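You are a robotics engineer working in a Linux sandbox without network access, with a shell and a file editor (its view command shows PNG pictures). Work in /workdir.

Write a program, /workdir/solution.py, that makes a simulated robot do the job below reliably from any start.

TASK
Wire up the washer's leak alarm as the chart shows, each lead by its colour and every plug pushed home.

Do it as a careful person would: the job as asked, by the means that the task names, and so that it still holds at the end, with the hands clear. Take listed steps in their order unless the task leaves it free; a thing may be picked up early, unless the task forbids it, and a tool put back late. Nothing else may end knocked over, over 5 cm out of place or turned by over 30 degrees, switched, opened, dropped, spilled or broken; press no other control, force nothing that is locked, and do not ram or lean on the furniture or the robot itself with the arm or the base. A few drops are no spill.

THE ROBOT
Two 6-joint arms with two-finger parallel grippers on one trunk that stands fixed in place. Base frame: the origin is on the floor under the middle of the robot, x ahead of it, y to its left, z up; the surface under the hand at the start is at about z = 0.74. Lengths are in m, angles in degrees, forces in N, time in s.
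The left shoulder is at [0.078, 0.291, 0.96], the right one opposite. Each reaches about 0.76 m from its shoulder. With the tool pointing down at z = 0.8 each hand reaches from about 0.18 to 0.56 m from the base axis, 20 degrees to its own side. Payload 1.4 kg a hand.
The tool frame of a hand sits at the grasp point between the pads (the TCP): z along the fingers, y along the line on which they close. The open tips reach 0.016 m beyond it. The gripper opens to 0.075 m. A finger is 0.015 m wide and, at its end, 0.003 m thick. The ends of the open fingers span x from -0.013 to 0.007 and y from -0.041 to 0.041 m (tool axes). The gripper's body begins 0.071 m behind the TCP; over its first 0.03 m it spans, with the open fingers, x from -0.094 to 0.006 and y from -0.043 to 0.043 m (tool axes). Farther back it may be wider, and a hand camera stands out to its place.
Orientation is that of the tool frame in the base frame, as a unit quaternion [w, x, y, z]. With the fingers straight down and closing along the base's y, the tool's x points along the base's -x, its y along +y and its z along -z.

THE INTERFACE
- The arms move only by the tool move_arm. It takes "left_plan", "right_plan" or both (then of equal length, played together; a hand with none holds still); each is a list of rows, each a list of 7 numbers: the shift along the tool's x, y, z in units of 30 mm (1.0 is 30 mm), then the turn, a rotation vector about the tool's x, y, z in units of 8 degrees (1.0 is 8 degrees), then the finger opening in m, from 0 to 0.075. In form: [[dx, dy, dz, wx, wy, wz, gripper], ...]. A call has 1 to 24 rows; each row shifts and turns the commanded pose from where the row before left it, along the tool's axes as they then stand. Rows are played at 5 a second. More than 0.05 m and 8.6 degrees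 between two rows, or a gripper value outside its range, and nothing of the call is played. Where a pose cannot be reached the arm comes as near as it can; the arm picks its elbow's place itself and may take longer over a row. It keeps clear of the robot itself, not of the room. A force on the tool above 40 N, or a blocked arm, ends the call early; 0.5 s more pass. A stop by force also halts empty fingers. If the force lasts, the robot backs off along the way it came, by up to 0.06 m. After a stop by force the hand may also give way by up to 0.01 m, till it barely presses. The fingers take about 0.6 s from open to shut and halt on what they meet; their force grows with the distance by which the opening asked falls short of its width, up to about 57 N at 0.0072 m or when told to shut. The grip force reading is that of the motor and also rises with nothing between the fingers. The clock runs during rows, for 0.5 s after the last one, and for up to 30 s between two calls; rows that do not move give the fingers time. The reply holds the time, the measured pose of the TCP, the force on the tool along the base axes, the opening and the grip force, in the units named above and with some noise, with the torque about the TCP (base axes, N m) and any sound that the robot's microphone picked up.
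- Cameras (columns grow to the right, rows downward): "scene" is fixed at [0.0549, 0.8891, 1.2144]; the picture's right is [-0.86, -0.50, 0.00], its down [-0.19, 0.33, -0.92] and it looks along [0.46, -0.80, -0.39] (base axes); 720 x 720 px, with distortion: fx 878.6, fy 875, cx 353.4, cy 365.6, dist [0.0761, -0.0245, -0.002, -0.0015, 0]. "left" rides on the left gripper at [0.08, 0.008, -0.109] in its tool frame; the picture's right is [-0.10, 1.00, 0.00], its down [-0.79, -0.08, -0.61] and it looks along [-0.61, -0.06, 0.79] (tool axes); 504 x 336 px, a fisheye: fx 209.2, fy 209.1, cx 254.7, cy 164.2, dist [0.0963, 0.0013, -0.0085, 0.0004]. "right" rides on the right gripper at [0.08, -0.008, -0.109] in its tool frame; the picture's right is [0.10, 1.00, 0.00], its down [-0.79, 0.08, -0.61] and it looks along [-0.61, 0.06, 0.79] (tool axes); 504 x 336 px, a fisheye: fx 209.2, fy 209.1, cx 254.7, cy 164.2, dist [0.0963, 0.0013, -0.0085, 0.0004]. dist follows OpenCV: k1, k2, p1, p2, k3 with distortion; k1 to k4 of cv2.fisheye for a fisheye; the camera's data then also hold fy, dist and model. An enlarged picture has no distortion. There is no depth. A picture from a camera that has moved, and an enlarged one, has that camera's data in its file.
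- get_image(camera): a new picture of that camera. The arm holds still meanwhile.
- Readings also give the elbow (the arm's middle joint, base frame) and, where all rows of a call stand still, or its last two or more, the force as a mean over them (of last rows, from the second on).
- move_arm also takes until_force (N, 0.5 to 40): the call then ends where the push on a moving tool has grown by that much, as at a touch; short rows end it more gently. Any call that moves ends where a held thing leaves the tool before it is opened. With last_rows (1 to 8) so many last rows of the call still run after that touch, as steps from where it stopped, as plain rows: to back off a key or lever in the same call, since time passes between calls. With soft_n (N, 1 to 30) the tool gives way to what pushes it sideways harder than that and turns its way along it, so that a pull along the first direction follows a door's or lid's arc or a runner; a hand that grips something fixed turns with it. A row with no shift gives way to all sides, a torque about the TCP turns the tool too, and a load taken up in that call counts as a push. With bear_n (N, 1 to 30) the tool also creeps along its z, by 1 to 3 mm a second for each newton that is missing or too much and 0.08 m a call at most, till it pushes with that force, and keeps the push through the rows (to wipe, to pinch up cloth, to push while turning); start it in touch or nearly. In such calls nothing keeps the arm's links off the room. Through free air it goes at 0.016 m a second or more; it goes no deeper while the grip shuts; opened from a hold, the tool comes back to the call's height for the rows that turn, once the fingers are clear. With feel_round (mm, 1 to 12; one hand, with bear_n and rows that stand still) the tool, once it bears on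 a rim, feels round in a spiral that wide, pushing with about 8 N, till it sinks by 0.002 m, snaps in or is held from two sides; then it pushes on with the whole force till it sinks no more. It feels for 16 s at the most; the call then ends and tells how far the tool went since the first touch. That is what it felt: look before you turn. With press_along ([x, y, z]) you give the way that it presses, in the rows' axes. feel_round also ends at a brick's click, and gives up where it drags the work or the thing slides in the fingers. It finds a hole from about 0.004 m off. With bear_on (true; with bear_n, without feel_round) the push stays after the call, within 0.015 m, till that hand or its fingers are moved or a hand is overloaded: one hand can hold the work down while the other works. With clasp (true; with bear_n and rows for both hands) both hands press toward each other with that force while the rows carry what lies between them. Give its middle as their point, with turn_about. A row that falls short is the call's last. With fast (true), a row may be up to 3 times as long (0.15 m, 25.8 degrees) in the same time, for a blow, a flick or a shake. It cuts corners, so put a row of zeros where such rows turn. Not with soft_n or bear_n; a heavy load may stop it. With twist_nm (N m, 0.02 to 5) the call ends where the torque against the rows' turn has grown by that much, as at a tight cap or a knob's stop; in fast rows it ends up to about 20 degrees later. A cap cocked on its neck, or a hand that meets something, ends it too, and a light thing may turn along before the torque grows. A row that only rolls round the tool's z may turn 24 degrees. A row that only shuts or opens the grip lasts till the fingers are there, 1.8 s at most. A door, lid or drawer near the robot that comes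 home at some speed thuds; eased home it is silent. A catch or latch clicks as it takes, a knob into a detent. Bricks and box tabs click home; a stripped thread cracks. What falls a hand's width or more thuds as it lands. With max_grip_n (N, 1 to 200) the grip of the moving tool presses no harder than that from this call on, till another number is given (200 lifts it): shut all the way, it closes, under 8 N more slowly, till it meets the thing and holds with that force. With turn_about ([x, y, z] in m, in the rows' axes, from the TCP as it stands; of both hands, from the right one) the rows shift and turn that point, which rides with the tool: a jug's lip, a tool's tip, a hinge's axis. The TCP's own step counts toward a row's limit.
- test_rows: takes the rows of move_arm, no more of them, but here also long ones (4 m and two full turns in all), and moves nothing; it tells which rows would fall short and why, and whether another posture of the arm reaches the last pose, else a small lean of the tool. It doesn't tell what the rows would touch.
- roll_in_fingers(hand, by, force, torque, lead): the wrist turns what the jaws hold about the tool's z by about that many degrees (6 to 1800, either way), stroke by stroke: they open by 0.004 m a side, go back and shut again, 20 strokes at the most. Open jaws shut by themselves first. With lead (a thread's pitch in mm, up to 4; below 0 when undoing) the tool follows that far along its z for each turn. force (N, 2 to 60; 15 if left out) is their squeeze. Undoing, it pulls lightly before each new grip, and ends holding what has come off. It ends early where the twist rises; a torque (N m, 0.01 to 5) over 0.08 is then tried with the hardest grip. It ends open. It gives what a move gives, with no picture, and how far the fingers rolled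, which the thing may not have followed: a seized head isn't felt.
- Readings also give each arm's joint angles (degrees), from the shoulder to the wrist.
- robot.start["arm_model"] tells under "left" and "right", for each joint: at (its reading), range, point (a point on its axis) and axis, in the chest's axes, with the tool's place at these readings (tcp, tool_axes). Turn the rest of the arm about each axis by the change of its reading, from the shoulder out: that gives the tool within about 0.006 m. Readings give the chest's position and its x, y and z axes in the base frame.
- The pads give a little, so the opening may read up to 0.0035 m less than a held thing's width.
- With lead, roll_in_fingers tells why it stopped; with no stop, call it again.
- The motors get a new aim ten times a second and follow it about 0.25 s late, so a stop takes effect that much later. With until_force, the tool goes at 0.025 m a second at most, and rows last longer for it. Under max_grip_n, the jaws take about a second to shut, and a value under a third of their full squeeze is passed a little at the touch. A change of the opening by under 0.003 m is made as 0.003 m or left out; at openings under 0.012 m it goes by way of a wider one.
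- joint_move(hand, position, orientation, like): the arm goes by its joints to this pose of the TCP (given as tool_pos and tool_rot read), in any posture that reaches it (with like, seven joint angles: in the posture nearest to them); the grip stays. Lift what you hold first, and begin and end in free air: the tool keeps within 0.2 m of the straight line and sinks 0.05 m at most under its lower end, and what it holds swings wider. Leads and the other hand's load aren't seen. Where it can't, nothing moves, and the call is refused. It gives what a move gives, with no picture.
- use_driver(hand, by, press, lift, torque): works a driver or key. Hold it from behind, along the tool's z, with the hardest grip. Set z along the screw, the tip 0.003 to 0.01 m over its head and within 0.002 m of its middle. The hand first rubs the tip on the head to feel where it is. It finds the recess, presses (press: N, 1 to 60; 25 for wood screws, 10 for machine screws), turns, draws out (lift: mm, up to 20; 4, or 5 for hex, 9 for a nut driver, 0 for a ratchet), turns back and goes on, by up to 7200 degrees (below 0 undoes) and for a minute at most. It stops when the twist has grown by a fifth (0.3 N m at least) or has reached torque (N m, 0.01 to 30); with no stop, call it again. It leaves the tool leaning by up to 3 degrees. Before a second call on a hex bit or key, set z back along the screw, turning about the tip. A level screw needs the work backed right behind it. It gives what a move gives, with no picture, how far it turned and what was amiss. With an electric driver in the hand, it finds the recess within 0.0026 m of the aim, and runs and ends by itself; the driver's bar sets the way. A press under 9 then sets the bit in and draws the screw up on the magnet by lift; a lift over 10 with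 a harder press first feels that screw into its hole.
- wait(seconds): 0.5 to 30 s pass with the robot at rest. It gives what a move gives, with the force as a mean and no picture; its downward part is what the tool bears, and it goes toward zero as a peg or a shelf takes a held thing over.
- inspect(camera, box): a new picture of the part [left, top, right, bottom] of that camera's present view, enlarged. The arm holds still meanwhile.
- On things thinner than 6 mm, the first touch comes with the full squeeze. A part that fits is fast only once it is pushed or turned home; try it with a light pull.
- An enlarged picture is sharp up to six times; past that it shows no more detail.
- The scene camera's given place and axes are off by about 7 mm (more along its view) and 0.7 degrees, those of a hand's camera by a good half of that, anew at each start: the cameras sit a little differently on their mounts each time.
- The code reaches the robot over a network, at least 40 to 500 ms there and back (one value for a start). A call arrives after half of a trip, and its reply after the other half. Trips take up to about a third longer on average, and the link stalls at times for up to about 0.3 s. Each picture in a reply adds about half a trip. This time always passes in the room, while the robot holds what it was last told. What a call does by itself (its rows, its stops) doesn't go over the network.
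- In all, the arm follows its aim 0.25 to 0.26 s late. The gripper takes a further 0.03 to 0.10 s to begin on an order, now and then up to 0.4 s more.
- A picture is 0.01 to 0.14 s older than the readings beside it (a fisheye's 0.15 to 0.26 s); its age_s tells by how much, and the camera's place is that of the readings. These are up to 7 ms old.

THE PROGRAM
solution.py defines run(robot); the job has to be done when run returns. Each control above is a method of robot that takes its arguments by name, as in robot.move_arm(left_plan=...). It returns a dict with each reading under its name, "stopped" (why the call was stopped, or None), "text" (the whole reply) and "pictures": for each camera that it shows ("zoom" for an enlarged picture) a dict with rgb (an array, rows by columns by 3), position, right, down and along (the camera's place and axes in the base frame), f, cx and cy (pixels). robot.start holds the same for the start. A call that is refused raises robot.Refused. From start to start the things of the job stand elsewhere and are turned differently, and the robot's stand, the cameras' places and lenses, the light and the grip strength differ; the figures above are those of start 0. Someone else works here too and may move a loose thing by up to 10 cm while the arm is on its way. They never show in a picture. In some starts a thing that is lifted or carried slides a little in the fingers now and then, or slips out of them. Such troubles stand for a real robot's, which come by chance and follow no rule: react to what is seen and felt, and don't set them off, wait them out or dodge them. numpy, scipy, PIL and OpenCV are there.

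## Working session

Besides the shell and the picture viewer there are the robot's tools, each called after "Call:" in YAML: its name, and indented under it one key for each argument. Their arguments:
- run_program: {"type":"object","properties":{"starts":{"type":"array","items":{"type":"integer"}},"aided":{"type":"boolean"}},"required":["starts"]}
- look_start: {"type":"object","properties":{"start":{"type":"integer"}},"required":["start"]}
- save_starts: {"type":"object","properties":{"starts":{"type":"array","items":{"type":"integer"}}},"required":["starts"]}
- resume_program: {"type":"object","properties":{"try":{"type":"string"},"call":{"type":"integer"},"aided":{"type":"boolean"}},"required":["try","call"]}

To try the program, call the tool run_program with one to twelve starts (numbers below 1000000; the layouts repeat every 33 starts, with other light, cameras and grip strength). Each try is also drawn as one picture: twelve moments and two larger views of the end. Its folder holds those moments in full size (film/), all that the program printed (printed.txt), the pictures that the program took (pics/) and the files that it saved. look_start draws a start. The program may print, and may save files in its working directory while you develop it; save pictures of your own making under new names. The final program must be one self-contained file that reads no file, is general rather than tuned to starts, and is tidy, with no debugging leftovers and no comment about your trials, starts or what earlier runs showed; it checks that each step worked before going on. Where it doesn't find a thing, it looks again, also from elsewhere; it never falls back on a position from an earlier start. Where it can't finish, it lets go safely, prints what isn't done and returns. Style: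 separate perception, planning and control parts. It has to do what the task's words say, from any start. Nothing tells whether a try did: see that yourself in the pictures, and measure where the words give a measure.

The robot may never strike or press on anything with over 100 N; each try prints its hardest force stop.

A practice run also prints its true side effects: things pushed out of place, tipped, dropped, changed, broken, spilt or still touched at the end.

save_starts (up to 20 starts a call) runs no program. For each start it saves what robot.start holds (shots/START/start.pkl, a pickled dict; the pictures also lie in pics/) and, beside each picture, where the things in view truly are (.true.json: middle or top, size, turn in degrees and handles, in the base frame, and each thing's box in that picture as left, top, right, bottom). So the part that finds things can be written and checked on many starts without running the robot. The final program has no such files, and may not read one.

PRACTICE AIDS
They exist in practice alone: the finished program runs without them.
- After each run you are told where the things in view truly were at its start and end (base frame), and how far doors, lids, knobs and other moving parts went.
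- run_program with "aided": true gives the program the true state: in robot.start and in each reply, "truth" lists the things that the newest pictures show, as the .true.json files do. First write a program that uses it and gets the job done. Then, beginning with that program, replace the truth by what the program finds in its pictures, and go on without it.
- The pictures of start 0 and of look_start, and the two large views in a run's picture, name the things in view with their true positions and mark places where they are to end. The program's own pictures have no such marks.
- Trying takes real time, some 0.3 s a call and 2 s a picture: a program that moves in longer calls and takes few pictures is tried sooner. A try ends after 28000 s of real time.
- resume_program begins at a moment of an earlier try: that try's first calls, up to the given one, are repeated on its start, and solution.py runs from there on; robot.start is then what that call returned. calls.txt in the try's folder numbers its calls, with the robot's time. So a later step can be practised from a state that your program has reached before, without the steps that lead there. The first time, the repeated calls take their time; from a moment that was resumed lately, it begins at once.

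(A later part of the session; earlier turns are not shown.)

```bash
cd /workdir; for r in 052_start1005 052_start1009 052_start1011 049_start34; do echo == $r; grep -v "locate_face\|fit_held" runs/$r/log.txt | grep -B5 "did not get where" | cut -c1-175 | sed 's/===== //'; done
```

```text
== 052_start1005
[355 p132]   survey [ 0.34 -0.02] yel 0.350,-0.037 8 s1.14 c0.19; yel 0.368,-0.120 8 s1.04 c0.22
[355 p132] shift black right [ 0.417 -0.18 ] yaw -33 tilt 30 behind 0.060 TO  [ 0.348 -0.081] yaw -3  plug [ 0.41 -0.09]
[358 p133]   settle [-0.4  0.5 -0.8] [-0.   0.1 -0.1]
[361 p134]   touch -2:-0.5/5.8 -6:-0.8/7.1 fwd 0.3
[362 p134]   grip w 2.2 z 19.0 F [-1.6, 0.6, 7.0]
[365 p134] PRINT Trying again: the right arm did not get where it was sent
== 052_start1009
[536 p196]   survey [0.57 0.29] red 0.495,0.296 20 s1.34 c0.12
[536 p196] shift red left [0.412 0.263] yaw 26 tilt 15 behind 0.090 TO [0.368 0.15 ] yaw 49  plug [0.43 0.22]
[540 p197]   settle [-1.3  0.9 -2. ] [0.1 0.2 0. ]
[543 p198]   touch -2:0.2/5.8 -6:0.0/7.5 fwd -0.2
[544 p198]   grip w 2.7 z 21.2 F [-1.3, 0.4, 6.4]
[547 p198] PRINT Trying again: the left arm did not get where it was sent
--
[553 p199] shift red left [0.439 0.264] yaw 29 tilt 30 behind 0.060 TO [0.388 0.182] yaw -1  plug [0.45 0.18]
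[556 p200]   settle [ 0.  -1.3  1.2] [-0.   0.1 -0.1]
[558 p201]   settle [ 0.3 -0.5  0.4] [ 0.   0.1 -0.1]
[561 p202]   touch -2:-0.1/3.5 -6:-0.6/9.8 fwd 0.3
[562 p202]   grip w 2.2 z 19.3 F [-0.9, 0.6, 5.9]
[565 p202] PRINT Trying again: the left arm did not get where it was sent
== 052_start1011
[217 p80]   settle [0.2 1.1 0.6] [ 0.1 -0.2 -0.4]
[218 p81]   measure_plug [0.4288 0.0163 0.747 ] [-2.1 -1.8  0. ] d [-1.2  2.   0.1]
[220 p81]   touch -2:1.2/4.4 -6:1.0/6.0 fwd -0.7
[221 p81]   grip w 12.5 z 20.4 F [-0.8, 0.0, 6.3]
[222 p82]    hold [-18.7   0.2  26.6] -30.2 moved [-3.   0.2 -0.6] setback 9.1 [-1.8 -0. ]
[226 p82] PRINT Trying again: the right arm did not get where it was sent
== 049_start34
[446 p170]   survey [ 0.67 -0.36] bla 0.714,-0.217 -12 s1.37 c0.00; bla 0.693,-0.308 -16 s1.34 c0.00
[446 p170] shift black right [ 0.665 -0.209] yaw 46 tilt 37 behind 0.050 TO  [ 0.565 -0.374] yaw 46  plug [ 0.61 -0.38]
[450 p171]   settle [ 0.5 -0.7  0.5] [-0.2 -0.2 -0. ]
[453 p172]   touch -2:-0.3/4.6 -6:0.2/4.4 fwd -0.6
[454 p172]   grip w 2.0 z 18.8 F [-1.4, 0.0, 4.8]
[457 p172] PRINT Trying again: the right arm did not get where it was sent
```

Call:
run_program:
  starts: [1012,1013,1014,1015,1016,1017,1018,1019,1020,1021,1022,1023]

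```text
start 1012: the program ran to its end; ended at 1088 s after 621 calls; force stops 0; side effects: none; picture: runs/053_start1012/film.png
truly, at the start (base frame, m): blue lead middle [0.315, 0.24, 0.743]; blue plug middle [0.434, 0.219, 0.747], turned -123.0 degrees; blue plug middle [0.385, 0.141, 0.747], turned -123.0 degrees; red lead middle [0.385, 0.521, 0.743]; red plug middle [0.504, 0.5, 0.747], turned -122.0 degrees; red plug middle [0.454, 0.422, 0.747], turned -122.0 degrees; yellow lead middle [0.304, -0.111, 0.743]; yellow plug middle [0.415, -0.063, 0.747], turned -89.0 degrees; yellow plug middle [0.416, -0.155, 0.747], turned -89.0 degrees; green lead middle [0.281, 0.095, 0.743]; green plug middle [0.401, 0.082, 0.747], turned -119.0 degrees; green plug middle [0.357, 0.001, 0.747], turned -119.0 degrees; black lead middle [0.476, -0.389, 0.743]; black plug middle [0.578, -0.328, 0.747], turned -82.0 degrees; black plug middle [0.591, -0.419, 0.747], turned -82.0 degrees; wiring chart middle [0.702, -0.003, 0.873], turned -90.0 degrees
truly, at the end (base frame, m): blue lead middle [0.367, 0.209, 0.759]; blue plug middle [0.474, 0.282, 0.778], turned -90.0 degrees; blue plug middle [0.474, 0.136, 0.778], turned -90.0 degrees; red lead middle [0.364, 0.147, 0.758]; red plug middle [0.474, 0.2, 0.777], turned -90.0 degrees; red plug middle [0.474, 0.096, 0.778], turned -90.0 degrees; yellow lead middle [0.367, -0.016, 0.758]; yellow plug middle [0.474, 0.056, 0.778], turned -90.0 degrees; yellow plug middle [0.474, -0.087, 0.778], turned -90.0 degrees; green lead middle [0.384, -0.112, 0.76]; green plug middle [0.474, 0.016, 0.778], turned -90.0 degrees; green plug middle [0.474, -0.243, 0.778], turned -91.0 degrees; black lead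 middle [0.37, -0.102, 0.772]; black plug middle [0.472, -0.165, 0.778], turned 90.0 degrees; black plug middle [0.472, -0.024, 0.778], turned -90.0 degrees
pushes 16!, 20!, 16!, 20!, 16!, 20!, 13!, 20!, 13!, 20!, 16!, 20!, 13!, 20!, 16!, 20!, 16!, 20!, 13!, 20!, home 10 | shift black | All leads are plugged in as the chart shows.

start 1013: the program ran to its end; ended at 1269 s after 799 calls; force stops 0; side effects: none; picture: runs/053_start1013/film.png
truly, at the start (base frame, m): blue lead middle [0.265, 0.089, 0.743]; blue plug middle [0.384, 0.111, 0.747], turned -102.0 degrees; blue plug middle [0.365, 0.021, 0.747], turned -102.0 degrees; red lead middle [0.575, 0.228, 0.747]; red plug middle [0.657, 0.25, 0.747], turned -70.0 degrees; red plug middle [0.688, 0.163, 0.747], turned -70.0 degrees; yellow lead middle [0.312, -0.247, 0.743]; yellow plug middle [0.413, -0.181, 0.747], turned -79.0 degrees; yellow plug middle [0.43, -0.272, 0.747], turned -79.0 degrees; green lead middle [0.29, -0.082, 0.743]; green plug middle [0.399, -0.029, 0.747], turned -86.0 degrees; green plug middle [0.405, -0.12, 0.747], turned -86.0 degrees; black lead middle [0.509, -0.429, 0.743]; black plug middle [0.626, -0.389, 0.747], turned -100.0 degrees; black plug middle [0.61, -0.48, 0.747], turned -100.0 degrees
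truly, at the end (base frame, m): blue lead middle [0.372, 0.097, 0.766]; blue plug middle [0.474, 0.182, 0.778], turned -90.0 degrees; blue plug middle [0.474, 0.036, 0.778], turned -90.0 degrees; red lead middle [0.379, 0.034, 0.769]; red plug middle [0.474, -0.004, 0.778], turned -89.0 degrees; red plug middle [0.474, 0.1, 0.778], turned 90.0 degrees; yellow lead middle [0.367, -0.117, 0.758]; yellow plug middle [0.474, -0.044, 0.778], turned -90.0 degrees; yellow plug middle [0.474, -0.187, 0.778], turned -90.0 degrees; green lead middle [0.384, -0.212, 0.762]; green plug middle [0.474, -0.084, 0.778], turned -90.0 degrees; green plug middle [0.474, -0.343, 0.778], turned -91.0 degrees; black lead middle [0.367, -0.204, 0.76]; black plug middle [0.472, -0.124, 0.778], turned -90.0 degrees; black plug middle [0.472, -0.265, 0.778], turned -90.0 degrees
pushes 13!, 20!, 13!, 20!, 20!, 20!, 16!, 20!, 16!, 20!, 16!, 20!, 13!, 20!, 13!, 20!, 13!, 20!, 16!, 20!, home 10 | shift red | Trying again: no loose black plug was found t | Trying again: no loose black plug was found t | red lead is not where it was seen | red lead is not where it was seen | shift red | red lead is not where it was seen | shift red | shift red | shift red | shift black | right arm fell short | Trying again: no loose black plug was found t | shift black | All leads are plugged in as the chart

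start 1014: the program ran to its end; ended at 1024 s after 699 calls; force stops 0; side effects: none; picture: runs/053_start1014/film.png
truly, at the start (base frame, m): blue lead middle [0.308, 0.127, 0.743]; blue plug middle [0.429, 0.139, 0.747], turned -106.0 degrees; blue plug middle [0.403, 0.051, 0.747], turned -106.0 degrees; red lead middle [0.516, 0.368, 0.743]; red plug middle [0.636, 0.381, 0.747], turned -106.0 degrees; red plug middle [0.611, 0.293, 0.747], turned -106.0 degrees; yellow lead middle [0.269, -0.178, 0.743]; yellow plug middle [0.384, -0.201, 0.747], turned -122.0 degrees; yellow plug middle [0.342, -0.276, 0.747], turned -124.0 degrees; green lead middle [0.305, -0.06, 0.743]; green plug middle [0.409, -0.01, 0.747], turned -90.0 degrees; green plug middle [0.424, -0.1, 0.747], turned -86.0 degrees; black lead middle [0.548, -0.473, 0.743]; black plug middle [0.624, -0.382, 0.747], turned -63.0 degrees; black plug middle [0.666, -0.463, 0.747], turned -63.0 degrees
truly, at the end (base frame, m): blue lead middle [0.367, 0.109, 0.759]; blue plug middle [0.474, 0.182, 0.778], turned -90.0 degrees; blue plug middle [0.474, 0.036, 0.778], turned -90.0 degrees; red lead middle [0.364, 0.047, 0.759]; red plug middle [0.474, 0.1, 0.778], turned -90.0 degrees; red plug middle [0.474, -0.004, 0.778], turned -90.0 degrees; yellow lead middle [0.367, -0.115, 0.758]; yellow plug middle [0.474, -0.044, 0.778], turned -90.0 degrees; yellow plug middle [0.474, -0.187, 0.778], turned -90.0 degrees; green lead middle [0.385, -0.224, 0.766]; green plug middle [0.474, -0.084, 0.778], turned -90.0 degrees; green plug middle [0.474, -0.343, 0.778], turned -90.0 degrees; black lead middle [0.385, -0.199, 0.764]; black plug middle [0.471, -0.265, 0.779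], turned -89.0 degrees; black plug middle [0.472, -0.124, 0.778], turned -90.0 degrees
pushes 16!, 20!, 20!, 20!, 13!, 20!, 16!, 20!, 13!, 20!, 16!, 20!, 13!, 20!, 16!, 20!, 13!, 20!, 16!, 20!, home 10 | shift green | shift black | shift black | shift black | shift black | fingers did not get a clean hold | All leads are plugged in as the chart shows.

start 1015: the program ran to its end; ended at 1003 s after 791 calls; force stops 0; side effects: none; picture: runs/053_start1015/film.png
truly, at the start (base frame, m): blue lead middle [0.31, 0.283, 0.743]; blue plug middle [0.421, 0.332, 0.747], turned -88.0 degrees; blue plug middle [0.424, 0.24, 0.747], turned -88.0 degrees; red lead middle [0.425, 0.563, 0.743]; red plug middle [0.545, 0.574, 0.747], turned -107.0 degrees; red plug middle [0.518, 0.486, 0.747], turned -107.0 degrees; yellow lead middle [0.369, -0.06, 0.743]; yellow plug middle [0.487, -0.03, 0.747], turned -98.0 degrees; yellow plug middle [0.474, -0.121, 0.747], turned -98.0 degrees; green lead middle [0.313, 0.117, 0.743]; green plug middle [0.409, 0.191, 0.747], turned -74.0 degrees; green plug middle [0.433, 0.103, 0.747], turned -74.0 degrees; black lead middle [0.523, -0.251, 0.743]; black plug middle [0.64, -0.269, 0.747], turned -122.0 degrees; black plug middle [0.592, -0.348, 0.747], turned -122.0 degrees
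truly, at the end (base frame, m): blue lead middle [0.417, 0.307, 0.759]; blue plug middle [0.524, 0.382, 0.778], turned -90.0 degrees; blue plug middle [0.524, 0.236, 0.778], turned -90.0 degrees; red lead middle [0.414, 0.246, 0.759]; red plug middle [0.524, 0.3, 0.778], turned -90.0 degrees; red plug middle [0.524, 0.196, 0.778], turned -90.0 degrees; yellow lead middle [0.417, 0.079, 0.758]; yellow plug middle [0.524, 0.156, 0.778], turned -90.0 degrees; yellow plug middle [0.524, 0.013, 0.778], turned -90.0 degrees; green lead middle [0.434, -0.01, 0.761]; green plug middle [0.524, 0.116, 0.778], turned -90.0 degrees; green plug middle [0.524, -0.143, 0.778], turned -91.0 degrees; black lead middle [0.421, 0.005, 0.756]; black plug middle [0.522, 0.076, 0.777], turned -90.0 degrees; black plug middle [0.522, -0.065, 0.778], turned -90.0 degrees
pushes 13!, 20!, 16!, 20!, 13!, 20!, 13!, 20!, 13!, 20!, 16!, 20!, 13!, 20!, 16!, 20!, 13!, 20!, 13!, 20!, home 10 | shift black | black plug sits too deep in the fingers | All leads are plugged in as the chart shows.

start 1016: the program ran to its end; ended at 973 s after 659 calls; force stops 0; side effects: none; picture: runs/053_start1016/film.png
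truly, at the start (base frame, m): blue lead middle [0.238, 0.072, 0.744]; blue plug middle [0.349, 0.119, 0.747], turned -89.0 degrees; blue plug middle [0.351, 0.027, 0.747], turned -90.0 degrees; red lead middle [0.463, 0.459, 0.743]; red plug middle [0.584, 0.456, 0.747], turned -114.0 degrees; red plug middle [0.546, 0.372, 0.747], turned -114.0 degrees; yellow lead middle [0.302, -0.126, 0.743]; yellow plug middle [0.412, -0.076, 0.747], turned -88.0 degrees; yellow plug middle [0.415, -0.168, 0.747], turned -88.0 degrees; green lead middle [0.319, 0.009, 0.743]; green plug middle [0.43, 0.055, 0.747], turned -90.0 degrees; green plug middle [0.432, -0.037, 0.747], turned -90.0 degrees; black lead middle [0.527, -0.359, 0.743]; black plug middle [0.645, -0.346, 0.747], turned -107.0 degrees; black plug middle [0.619, -0.434, 0.747], turned -107.0 degrees
truly, at the end (base frame, m): blue lead middle [0.369, 0.208, 0.755]; blue plug middle [0.474, 0.282, 0.778], turned -90.0 degrees; blue plug middle [0.474, 0.136, 0.778], turned -90.0 degrees; red lead middle [0.367, 0.157, 0.773]; red plug middle [0.474, 0.096, 0.778], turned -90.0 degrees; red plug middle [0.473, 0.2, 0.777], turned 88.0 degrees; yellow lead middle [0.372, -0.04, 0.76]; yellow plug middle [0.474, 0.056, 0.778], turned -90.0 degrees; yellow plug middle [0.474, -0.087, 0.778], turned -90.0 degrees; green lead middle [0.383, -0.113, 0.762]; green plug middle [0.474, 0.016, 0.778], turned -90.0 degrees; green plug middle [0.474, -0.243, 0.778], turned -91.0 degrees; black lead middle [0.381, -0.08, 0.764]; black plug middle [0.472, -0.165, 0.778], turned -90.0 degrees; black plug middle [0.472, -0.024, 0.778], turned -90.0 degrees
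pushes 16!, 20!, 13!, 20!, 13!, 20!, 13!, 20!, 16!, 20!, 13!, 20!, 16!, 20!, 20!, 20!, 13!, 20!, 16!, 20!, home 10 | shift red | black plug is no longer properly held | shift black | shift black | All leads are plugged in as the chart shows.

start 1017: the program ran to its end; ended at 1378 s after 758 calls; force stops 0; side effects: none; picture: runs/053_start1017/film.png
truly, at the start (base frame, m): blue lead middle [0.239, 0.154, 0.744]; blue plug middle [0.348, 0.205, 0.747], turned -87.0 degrees; blue plug middle [0.353, 0.114, 0.747], turned -88.0 degrees; red lead middle [0.402, 0.441, 0.743]; red plug middle [0.522, 0.456, 0.747], turned -106.0 degrees; red plug middle [0.497, 0.367, 0.747], turned -106.0 degrees; yellow lead middle [0.289, -0.163, 0.743]; yellow plug middle [0.392, -0.099, 0.747], turned -80.0 degrees; yellow plug middle [0.407, -0.19, 0.747], turned -80.0 degrees; green lead middle [0.267, 0.098, 0.743]; green plug middle [0.373, 0.156, 0.747], turned -83.0 degrees; green plug middle [0.384, 0.065, 0.747], turned -83.0 degrees; black lead middle [0.5, -0.381, 0.743]; black plug middle [0.61, -0.336, 0.747], turned -91.0 degrees; black plug middle [0.609, -0.428, 0.747], turned -91.0 degrees
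truly, at the end (base frame, m): blue lead middle [0.367, 0.208, 0.757]; blue plug middle [0.474, 0.282, 0.778], turned -90.0 degrees; blue plug middle [0.474, 0.136, 0.778], turned -90.0 degrees; red lead middle [0.368, 0.157, 0.774]; red plug middle [0.474, 0.096, 0.778], turned -90.0 degrees; red plug middle [0.474, 0.2, 0.778], turned 90.0 degrees; yellow lead middle [0.367, -0.008, 0.759]; yellow plug middle [0.474, 0.056, 0.778], turned -90.0 degrees; yellow plug middle [0.474, -0.087, 0.778], turned -90.0 degrees; green lead middle [0.385, -0.113, 0.758]; green plug middle [0.474, 0.016, 0.778], turned -90.0 degrees; green plug middle [0.474, -0.243, 0.778], turned -91.0 degrees; black lead middle [0.367, -0.096, 0.759]; black plug middle [0.472, -0.024, 0.778], turned -90.0 degrees; black plug middle [0.472, -0.165, 0.779], turned -90.0 degrees
pushes 16!, 20!, 20!, 20!, 13!, 20!, 13!, 20!, 16!, 20!, 16!, 20!, 13!, 20!, 16!, 20!, 16!, 20!, 16!, 20!, home 10 | shift green | shift green | shift red | again battery | black plug came out of the battery socket | shift black | fingers did not get a clean hold | shift black | All leads are plugged in as the chart shows.

start 1018: the program ran to its end; ended at 908 s after 624 calls; force stops 0; side effects: none; picture: runs/053_start1018/film.png
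truly, at the start (base frame, m): blue lead middle [0.314, 0.137, 0.743]; blue plug middle [0.421, 0.193, 0.747], turned -85.0 degrees; blue plug middle [0.43, 0.101, 0.747], turned -85.0 degrees; red lead middle [0.487, 0.466, 0.743]; red plug middle [0.603, 0.431, 0.747], turned -129.0 degrees; red plug middle [0.545, 0.36, 0.747], turned -129.0 degrees; yellow lead middle [0.304, -0.217, 0.743]; yellow plug middle [0.418, -0.177, 0.747], turned -93.0 degrees; yellow plug middle [0.413, -0.269, 0.747], turned -93.0 degrees; green lead middle [0.313, -0.063, 0.743]; green plug middle [0.384, 0.034, 0.747], turned -58.0 degrees; green plug middle [0.432, -0.044, 0.747], turned -58.0 degrees; black lead middle [0.565, -0.355, 0.747]; black plug middle [0.674, -0.29, 0.747], turned -96.0 degrees; black plug middle [0.665, -0.382, 0.747], turned -96.0 degrees
truly, at the end (base frame, m): blue lead middle [0.367, 0.159, 0.759]; blue plug middle [0.474, 0.232, 0.778], turned -90.0 degrees; blue plug middle [0.474, 0.086, 0.778], turned -90.0 degrees; red lead middle [0.364, 0.096, 0.759]; red plug middle [0.474, 0.15, 0.778], turned -90.0 degrees; red plug middle [0.474, 0.046, 0.778], turned -90.0 degrees; yellow lead middle [0.367, -0.063, 0.759]; yellow plug middle [0.474, 0.006, 0.778], turned -90.0 degrees; yellow plug middle [0.474, -0.137, 0.778], turned -90.0 degrees; green lead middle [0.385, -0.16, 0.76]; green plug middle [0.474, -0.034, 0.778], turned -90.0 degrees; green plug middle [0.474, -0.293, 0.778], turned -91.0 degrees; black lead middle [0.379, -0.133, 0.771]; black plug middle [0.471, -0.215, 0.777], turned 93.0 degrees; black plug middle [0.472, -0.074, 0.778], turned -89.0 degrees
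pushes 16!, 20!, 16!, 20!, 13!, 20!, 16!, 20!, 16!, 20!, 16!, 20!, 16!, 20!, 13!, 20!, 16!, 20!, 20!, 20!, home 10 | shift green | shift black | fingers did not get a clean hold | shift black | shift black | All leads are plugged in as the chart shows.

start 1019: the program ran to its end; ended at 923 s after 632 calls; force stops 0; side effects: none; picture: runs/053_start1019/film.png
truly, at the start (base frame, m): blue lead middle [0.312, 0.294, 0.743]; blue plug middle [0.432, 0.281, 0.747], turned -119.0 degrees; blue plug middle [0.388, 0.2, 0.747], turned -119.0 degrees; red lead middle [0.565, 0.386, 0.747]; red plug middle [0.664, 0.301, 0.747], turned -85.0 degrees; yellow lead middle [0.245, -0.052, 0.744]; yellow plug middle [0.363, -0.046, 0.747], turned -110.0 degrees; yellow plug middle [0.337, -0.134, 0.747], turned -108.0 degrees; green lead middle [0.284, 0.048, 0.745]; green plug middle [0.375, 0.127, 0.747], turned -72.0 degrees; green plug middle [0.405, 0.04, 0.747], turned -73.0 degrees; black lead middle [0.332, -0.32, 0.743]; black plug middle [0.422, -0.242, 0.747], turned -72.0 degrees; black plug middle [0.451, -0.33, 0.747], turned -72.0 degrees
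truly, at the end (base frame, m): blue lead middle [0.367, 0.259, 0.758]; blue plug middle [0.474, 0.332, 0.778], turned -90.0 degrees; blue plug middle [0.474, 0.186, 0.778], turned -90.0 degrees; red lead middle [0.377, 0.177, 0.779]; red plug middle [0.474, 0.146, 0.778], turned -90.0 degrees; red plug middle [0.474, 0.25, 0.778], turned 90.0 degrees; yellow lead middle [0.367, 0.036, 0.758]; yellow plug middle [0.474, 0.106, 0.778], turned -90.0 degrees; yellow plug middle [0.474, -0.037, 0.778], turned -90.0 degrees; green lead middle [0.385, -0.061, 0.761]; green plug middle [0.474, 0.066, 0.778], turned -90.0 degrees; green plug middle [0.474, -0.193, 0.778], turned -90.0 degrees; black lead middle [0.369, -0.065, 0.763]; black plug middle [0.471, 0.025, 0.778], turned -88.0 degrees; black plug middle [0.471, -0.115, 0.777], turned -90.0 degrees
pushes 13!, 20!, 16!, 20!, 16!, 20!, 16!, 20!, 13!, 20!, 16!, 20!, 16!, 20!, 16!, 20!, 13!, 20!, 20!, 20!, home 10 | shift green | shift red | hot valve socket could not be seen | All leads are plugged in as the chart shows.

start 1020: the program ran to its end; ended at 786 s after 610 calls; force stops 0; side effects: none; picture: runs/053_start1020/film.png
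truly, at the start (base frame, m): blue lead middle [0.259, 0.218, 0.743]; blue plug middle [0.38, 0.224, 0.747], turned -110.0 degrees; blue plug middle [0.349, 0.137, 0.747], turned -110.0 degrees; red lead middle [0.43, 0.479, 0.743]; red plug middle [0.549, 0.502, 0.747], turned -102.0 degrees; red plug middle [0.531, 0.411, 0.747], turned -102.0 degrees; yellow lead middle [0.256, -0.077, 0.743]; yellow plug middle [0.348, 0.001, 0.747], turned -72.0 degrees; yellow plug middle [0.376, -0.086, 0.747], turned -72.0 degrees; green lead middle [0.313, 0.04, 0.744]; green plug middle [0.417, 0.104, 0.747], turned -85.0 degrees; green plug middle [0.425, 0.012, 0.747], turned -85.0 degrees; black lead middle [0.41, -0.362, 0.743]; black plug middle [0.529, -0.363, 0.747], turned -113.0 degrees; black plug middle [0.492, -0.448, 0.747], turned -113.0 degrees
truly, at the end (base frame, m): blue lead middle [0.367, 0.209, 0.759]; blue plug middle [0.474, 0.282, 0.778], turned -90.0 degrees; blue plug middle [0.474, 0.136, 0.778], turned -90.0 degrees; red lead middle [0.364, 0.146, 0.759]; red plug middle [0.474, 0.2, 0.778], turned -90.0 degrees; red plug middle [0.474, 0.096, 0.778], turned -90.0 degrees; yellow lead middle [0.367, -0.013, 0.759]; yellow plug middle [0.474, 0.056, 0.778], turned -90.0 degrees; yellow plug middle [0.474, -0.087, 0.778], turned -90.0 degrees; green lead middle [0.385, -0.121, 0.763]; green plug middle [0.474, 0.016, 0.778], turned -89.0 degrees; green plug middle [0.474, -0.243, 0.778], turned -91.0 degrees; black lead middle [0.373, -0.1, 0.772]; black plug middle [0.472, -0.165, 0.778], turned -86.0 degrees; black plug middle [0.472, -0.024, 0.778], turned -89.0 degrees
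pushes 13!, 20!, 16!, 20!, 20!, 20!, 16!, 20!, 13!, 20!, 13!, 20!, 13!, 20!, 13!, 20!, 13!, 20!, 20!, 24!, home 10 | shift yellow | All leads are plugged in as the chart shows.

start 1021: the program ran to its end; ended at 945 s after 626 calls; force stops 0; side effects: none; picture: runs/053_start1021/film.png
truly, at the start (base frame, m): blue lead middle [0.27, 0.028, 0.743]; blue plug middle [0.373, 0.093, 0.747], turned -79.0 degrees; blue plug middle [0.387, 0.002, 0.748], turned -80.0 degrees; red lead middle [0.612, 0.415, 0.743]; red plug middle [0.718, 0.474, 0.747], turned -84.0 degrees; red plug middle [0.728, 0.382, 0.747], turned -84.0 degrees; yellow lead middle [0.274, -0.066, 0.742]; yellow plug middle [0.39, -0.062, 0.747], turned -111.0 degrees; yellow plug middle [0.367, -0.147, 0.747], turned -110.0 degrees; green lead middle [0.366, 0.031, 0.747]; green plug middle [0.481, 0.079, 0.747], turned -96.0 degrees; green plug middle [0.47, -0.013, 0.747], turned -97.0 degrees; black lead middle [0.592, -0.425, 0.743]; black plug middle [0.655, -0.325, 0.747], turned -55.0 degrees; black plug middle [0.708, -0.4, 0.747], turned -55.0 degrees
truly, at the end (base frame, m): blue lead middle [0.417, 0.209, 0.759]; blue plug middle [0.524, 0.282, 0.778], turned -90.0 degrees; blue plug middle [0.524, 0.136, 0.778], turned -90.0 degrees; red lead middle [0.415, 0.147, 0.759]; red plug middle [0.524, 0.2, 0.778], turned -90.0 degrees; red plug middle [0.524, 0.096, 0.778], turned -90.0 degrees; yellow lead middle [0.417, -0.015, 0.758]; yellow plug middle [0.524, 0.056, 0.778], turned -90.0 degrees; yellow plug middle [0.524, -0.087, 0.778], turned -90.0 degrees; green lead middle [0.435, -0.116, 0.762]; green plug middle [0.524, 0.016, 0.778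], turned -90.0 degrees; green plug middle [0.524, -0.243, 0.778], turned -91.0 degrees; black lead middle [0.416, -0.093, 0.759]; black plug middle [0.522, -0.024, 0.778], turned -90.0 degrees; black plug middle [0.522, -0.165, 0.778], turned -90.0 degrees
pushes 16!, 20!, 13!, 20!, 16!, 20!, 16!, 20!, 16!, 20!, 16!, 20!, 13!, 20!, 13!, 20!, 16!, 20!, 16!, 20!, home 10 | shift blue | shift green | shift red | shift black | shift black | All leads are plugged in as the chart shows.

start 1022: the program ran to its end; ended at 1150 s after 664 calls; force stops 0; side effects: none; picture: runs/053_start1022/film.png
truly, at the start (base frame, m): blue lead middle [0.267, 0.13, 0.742]; blue plug middle [0.361, 0.213, 0.747], turned -65.0 degrees; blue plug middle [0.376, 0.142, 0.747], turned -59.0 degrees; red lead middle [0.627, 0.449, 0.747]; red plug middle [0.74, 0.441, 0.747], turned -108.0 degrees; red plug middle [0.711, 0.353, 0.747], turned -108.0 degrees; yellow lead middle [0.327, -0.04, 0.743]; yellow plug middle [0.436, 0.012, 0.747], turned -87.0 degrees; yellow plug middle [0.44, -0.08, 0.747], turned -87.0 degrees; green lead middle [0.351, 0.145, 0.744]; green plug middle [0.465, 0.177, 0.747], turned -94.0 degrees; green plug middle [0.46, 0.087, 0.747], turned -99.0 degrees; black lead middle [0.559, -0.32, 0.743]; black plug middle [0.627, -0.222, 0.747], turned -57.0 degrees; black plug middle [0.676, -0.3, 0.747], turned -57.0 degrees
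truly, at the end (base frame, m): blue lead middle [0.417, 0.311, 0.758]; blue plug middle [0.524, 0.382, 0.778], turned -90.0 degrees; blue plug middle [0.524, 0.236, 0.778], turned -90.0 degrees; red lead middle [0.423, 0.236, 0.777]; red plug middle [0.524, 0.196, 0.778], turned -90.0 degrees; red plug middle [0.524, 0.3, 0.778], turned 89.0 degrees; yellow lead middle [0.417, 0.084, 0.758]; yellow plug middle [0.524, 0.156, 0.778], turned -90.0 degrees; yellow plug middle [0.524, 0.013, 0.778], turned -90.0 degrees; green lead middle [0.434, -0.012, 0.762]; green plug middle [0.524, 0.116, 0.778], turned -90.0 degrees; green plug middle [0.524, -0.143, 0.778], turned -91.0 degrees; black lead middle [0.432, 0.005, 0.766]; black plug middle [0.522, -0.065, 0.778], turned -91.0 degrees; black plug middle [0.522, 0.076, 0.778], turned -90.0 degrees
pushes 13!, 20!, 20!, 20!, 16!, 20!, 13!, 20!, 16!, 20!, 13!, 20!, 13!, 20!, 16!, 20!, 13!, 20!, 16!, 20!, home 10 | shift green | shift red | shift red | shift black | All leads are plugged in as the chart shows.

start 1023: the program ran to its end; ended at 928 s after 625 calls; force stops 0; side effects: none; picture: runs/053_start1023/film.png
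truly, at the start (base frame, m): blue lead middle [0.24, 0.174, 0.743]; blue plug middle [0.358, 0.201, 0.747], turned -99.0 degrees; blue plug middle [0.343, 0.111, 0.747], turned -99.0 degrees; red lead middle [0.402, 0.45, 0.743]; red plug middle [0.523, 0.459, 0.747], turned -108.0 degrees; red plug middle [0.494, 0.372, 0.747], turned -108.0 degrees; yellow lead middle [0.26, -0.032, 0.744]; yellow plug middle [0.369, 0.02, 0.747], turned -83.0 degrees; yellow plug middle [0.374, -0.065, 0.747], turned -85.0 degrees; green lead middle [0.307, 0.041, 0.743]; green plug middle [0.433, 0.065, 0.747], turned -103.0 degrees; green plug middle [0.398, -0.027, 0.747], turned -96.0 degrees; black lead middle [0.562, -0.363, 0.743]; black plug middle [0.661, -0.297, 0.747], turned -79.0 degrees; black plug middle [0.678, -0.388, 0.747], turned -79.0 degrees
truly, at the end (base frame, m): blue lead middle [0.367, 0.209, 0.758]; blue plug middle [0.474, 0.282, 0.778], turned -90.0 degrees; blue plug middle [0.474, 0.136, 0.778], turned -90.0 degrees; red lead middle [0.368, 0.157, 0.774]; red plug middle [0.474, 0.096, 0.778], turned -90.0 degrees; red plug middle [0.474, 0.2, 0.778], turned 89.0 degrees; yellow lead middle [0.367, -0.016, 0.758]; yellow plug middle [0.474, 0.056, 0.778], turned -90.0 degrees; yellow plug middle [0.474, -0.087, 0.778], turned -90.0 degrees; green lead middle [0.385, -0.111, 0.758]; green plug middle [0.474, 0.016, 0.778], turned -89.0 degrees; green plug middle [0.474, -0.243, 0.778], turned -90.0 degrees; black lead middle [0.366, -0.094, 0.761]; black plug middle [0.472, -0.024, 0.778], turned -90.0 degrees; black plug middle [0.471, -0.165, 0.779], turned -90.0 degrees
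pushes 13!, 20!, 16!, 20!, 16!, 20!, 13!, 20!, 20!, 20!, 13!, 20!, 16!, 20!, 13!, 20!, 13!, 20!, 20!, 20!, home 10 | shift red | shift black | shift black | shift black | All leads are plugged in as the chart shows.
```

```bash
cd /workdir && ls && wc -l src/*.py && cat dev/build.sh && cat dev/hook.py && cat dev/brief.sh
```

```text
__pycache__
dev
log.txt
pics
runs
shots
solution.py
src
start0
view
   143 src/a_base.py
    73 src/b_model.py
   141 src/c_face.py
   322 src/d_plug.py
   224 src/d_table.py
    74 src/d_wiring.py
   160 src/e_kin.py
   318 src/f_plan.py
   179 src/g_arm.py
   629 src/h_job.py
  2263 total
#!/bin/sh
cd /workdir; cat src/*.py "$@" > solution.py; python -m py_compile solution.py && wc -l solution.py


# ---------------------------------------------------------------- dev hook
import pickle, traceback, builtins
np.set_printoptions(precision=4, suppress=True, linewidth=170)
def ypr(R): return Rotation.from_matrix(R).as_euler('ZYX',degrees=True).round(1)
_LAST=[None]; _PUSH=[]; _LOG=[]; _N=[0]; _F=open('log.txt','w'); _CALL=[0,0.]; _SUM=[]
def log(*a): _F.write(f'[{_CALL[0]} p{_N[0]}] '+' '.join(str(x) for x in a)+'\n'); _F.flush()
def print(*a): log('PRINT',*a); _SUM.append(' '.join(str(x) for x in a).replace('Trying again: the ','')[:45])
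def mm(v): return (np.asarray(v)/MM).round(1)
def _pack(o):
    if isinstance(o,Pose): return ('pose',o.R,o.p)
    if isinstance(o,Picture): return ('pic',o.serial)
    if isinstance(o,tuple) and hasattr(o,'_fields'): return {k:_pack(v) for k,v in zip(o._fields,o) if k not in('view','hand')}
    if isinstance(o,(list,tuple)): return [_pack(v) for v in o]
    if isinstance(o,Solid): return ('solid',o.pose.R,o.pose.p,np.array([o.low,o.high])/MM)
    if isinstance(o,(Hand,Arm)): return o.side
    if isinstance(o,(TopView,Job,Scene)) or callable(o): return None
    return o
def _wrap(owner,name,show=None,store=True,before=None):
    f=owner[name] if isinstance(owner,dict) else getattr(owner,name)
    static=not isinstance(owner,dict) and isinstance(owner.__dict__[name],staticmethod)
    def g(*a,**k):
        if before: log(name,before(*a,**k))
        r=f(*a,**k)
        if store: _LOG.append((name,_CALL[0],_pack(a),_pack(r)))
        if show:
            t=show(r,*a,**k)
            if t is not None: log(' ',name,t)
        return r
    if isinstance(owner,dict): owner[name]=g
    else: setattr(owner,name,staticmethod(g) if static else g)
_look=Arm.look
def _l(self,*a,**k):
    P=_look(self,*a,**k); _N[0]+=1; P.serial=_N[0]
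    _LOG.append(('look',_CALL[0],P.serial,self.side,self.gain,{k:_pack(v) for k,v in P.__dict__.items() if k not in('rgb','balanced')})); return P
Arm.look=_l
G=globals()
_wrap(G,'fit_fingers',lambda r,p,t,o:None if r is None and log('NO FINGERS') else mm(r.p-t.p) if r else None)
_wrap(G,'locate_face',lambda r,*a:'NONE' if r is None else f'{len(r.marks)} marks {[m[-6:] for m in r.marks if m in SOCKETS]} e {r.error:.2f}')
_wrap(G,'fit_held',lambda r,p,c,t,g:f'{mm(r.pose.p)} {ypr(r.pose.R)[1]} from {mm(g.p)} {ypr(g.R)[1]} q {r.front:.2f} {r.rear:.2f} {r.seen:.2f} dtip {mm((g.inv@r.pose)([.014,0,0])-[.014,0,0])}')
_wrap(G,'measure_plug',lambda r,p,c,g,*a:f'{r.p} {ypr(r.R)} d {mm(r.p-g.p)}')
_wrap(G,'measure_gap',lambda r,*a:'NONE' if r is None else mm(r))
_wrap(TopView,'__init__')
_wrap(G,'plug_near',lambda r,*a:'NONE' if r is None else None)
_wrap(Job,'survey',lambda r,j,p,*a:f"{p[:2].round(2)} "+'; '.join(f'{s.colour[:3]} {s.middle[0]:.3f},{s.middle[1]:.3f} {np.degrees(wrap(s.yaw)):.0f} s{s.score:.2f} c{j.scene.trouble(s,body_of(s)):.2f}' for s in j.fresh if s.view is j.scene.views[0] and j.scene.sockets(s.colour)),False)
def _g(g): return f'{g.hand.side} {g.handle.point[:2].round(3)} yaw {np.degrees(wrap(g.yaw)):.0f} tilt {np.degrees(g.tilt):.0f} behind {g.handle.behind:.3f}'
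_wrap(Job,'connect',None,False,lambda j,c,g,s:f'===== {c} -> {s} '+_g(g))
_wrap(Job,'shift',None,False,lambda j,c,g,f,p:(_SUM.append('shift '+c),f'===== {c} '+_g(g)+' TO '+_g(f)[5:-20]+f' plug {p[:2].round(2)}')[1])
_wrap(Job,'draw_out',None,False,lambda j,c,s:(_SUM.append('DRAW '+s),f'===== {c} {s}')[1])
_wrap(Job,'push_again',None,False,lambda j,c,s:(_SUM.append('again '+s),f'===== {c} {s}')[1])
_wrap(Arm,'grip',lambda r,a,o:f'w {mm(a.width)} z {mm(a.pose.p[2]-TABLE_Z)} F {_LAST[0][a.side+"_wrist_force"]}' if o==0 else None,False)
_wrap(Arm,'settle',lambda r,a,p,t,**k:f'{mm(a.pose.p-p.p)} {np.degrees(a.pose.minus(p)[:3]).round(1)}',False)
_wrap(Job,'wiggle',lambda r,a,h,p,s,f,*x:_PUSH.append(f'{f:.0f}'+'!,'*a.snapped) or f'F {f} {a.sounds} encgap {mm(-(s.inv@a.pose@h.pose).p[0])} w {mm(a.width)}',False)
_wrap(Hold,'draw_back',lambda r,h,e,b,d:f'{mm(b)} setback {mm(setback_of(h))}',False)
_wrap(TopView,'far_end',lambda r,v,c,s:r and f'{r.middle} {np.degrees(r.yaw):.0f}' or 'NONE',False)
_td=Job.touch_down
def _td2(arm,pose):
    r=arm.reach; z=[]
    def r2(p,**k): r(p,**k); z.append(f'{mm(p.p[2]-pose.p[2]):.0f}:{mm(arm.pose.p[2]-pose.p[2])}/{_LAST[0][arm.side+"_wrist_force"][2]}')
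    arm.reach=r2
    try: _td(arm,pose)
    finally: del arm.reach; log('  touch',*z,'fwd',mm((arm.pose.p-pose.p)@np.cross(pose.R[:,1],UP)))
Job.touch_down=staticmethod(_td2)
_wrap(Job,'sight_seat',lambda r,j,a,h,s:f'front {mm((r.inv@a.pose@h.pose).p)} tip {mm((r.inv@a.pose@h.pose)([PIN_LENGTH[h.colour]*MM,0,0])[1:])} yp {ypr((r.inv@a.pose@h.pose).R)[:2]}',False)
class _P(pickle.Pickler):
    def persistent_id(s,o):
        if isinstance(o,type) and G.get(o.__name__) is o and o.__module__==Job.__module__: return 'C'+o.__name__
        if isinstance(o,_Robot): return 'R'
        if isinstance(o,TopView): return 'N'
def snapshot(tag,*a):
    with open(f'state{_CALL[0]}{tag}.pkl','wb') as f: _P(f).dump((JOB,a))
def restore(path,robot):
    global JOB
    class U(pickle.Unpickler):
        def persistent_load(s,i): return G[i[1:]] if i[0]=='C' else robot if i=='R' else None
    JOB,a=U(open(path,'rb')).load(); JOB.scene.views=[]; JOB.fresh=[]; return JOB,a
def _snap(name):
    f=getattr(Job,name)
    def g(s,*a): snapshot(name,*a); return f(s,*a)
    setattr(Job,name,g)
for _n in('press_home','step','enter'): _snap(_n)
class _Robot:
    def __init__(s,r): s.r=r; s.start=r.start; s.Refused=r.Refused
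    def __getattr__(s,n):
        f=getattr(s.r,n)
        def g(**k):
            o=f(**k); _CALL[0]+=1; _LAST[0]=o; _CALL[1]=o.get('clock',0)
            if n=='inspect' and o.get('truth') and _TRUTH[0]:
                T=o['truth']; T=T['things'] if isinstance(T,dict) else T
                T=[t for t in T if t['name']==_TRUTH[0]+' plug']
                if T: t=max(T,key=lambda t:t['centre'][2]-abs(t['centre'][1]-_TRUTH[1])); log('   TRUE',t['centre'],'yaw',t['yaw']+90,'tilt',t['tilt'],t['foot_top_z'])
                _TRUTH[0]=None
            if n!='inspect':
                x=[l for l in o['text'].split('\n') if not l.startswith(('left','right','chest','clock','heard','stop')) or l.startswith(('left hand','right hand'))]
                if x or o['stopped']: log('  ROBOT',n,(o['stopped'] or '')[:90],x)
            return o
        return g
_TRUTH=[None,0]
_lah=Job.look_at_held
def _l2(arm,h):
    _TRUTH[:]=h.colour,arm.pose.p[1]; g=h.pose; r=_lah(arm,h); P=arm.pose@h.pose
    log('   hold',mm(h.pose.p),ypr(h.pose.R)[1],'moved',mm((g.inv@h.pose).p),'setback',mm((P([-.0135,0,0])-arm.pose(FINGER_TIP))@P.R[:,0]),ypr(P.R)[:2]); return r
Job.look_at_held=staticmethod(_l2)
_run=run
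MOST_STEPS=40
_wrap(G,'read_chart',lambda r,p,c:f'{c.p} {r is not None}',False)
def run(robot):
    global JOB
    init=Job.__init__
    def i2(s,r):
        global JOB
        JOB=s; init(s,r)
    Job.__init__=i2
    try: _run(_Robot(robot))
    except BaseException: builtins.print(traceback.format_exc()[-900:]); log(traceback.format_exc())
    st={k:v for k,v in robot.start.items() if k!='pictures'}
    pickle.dump((st,_LOG,None if JOB.scene is None else JOB.scene.calibration.state),open('log.pkl','wb'))
    builtins.print('pushes',' '.join(p for p in _PUSH if '!' in p),'home',sum(JOB.scene.plugged.values()) if JOB.scene else None,'|',' | '.join(_SUM)[:400])
#!/bin/sh
# brief view of a run's log
grep -E "${2:-=====|grip w|sight_seat|wiggle|PRINT|ROBOT|measure_gap|Error}" /workdir/runs/$1/log.txt | cut -c1-${3:-125} | sed -E 's/ +/ /g; s/sight_seat //'
```

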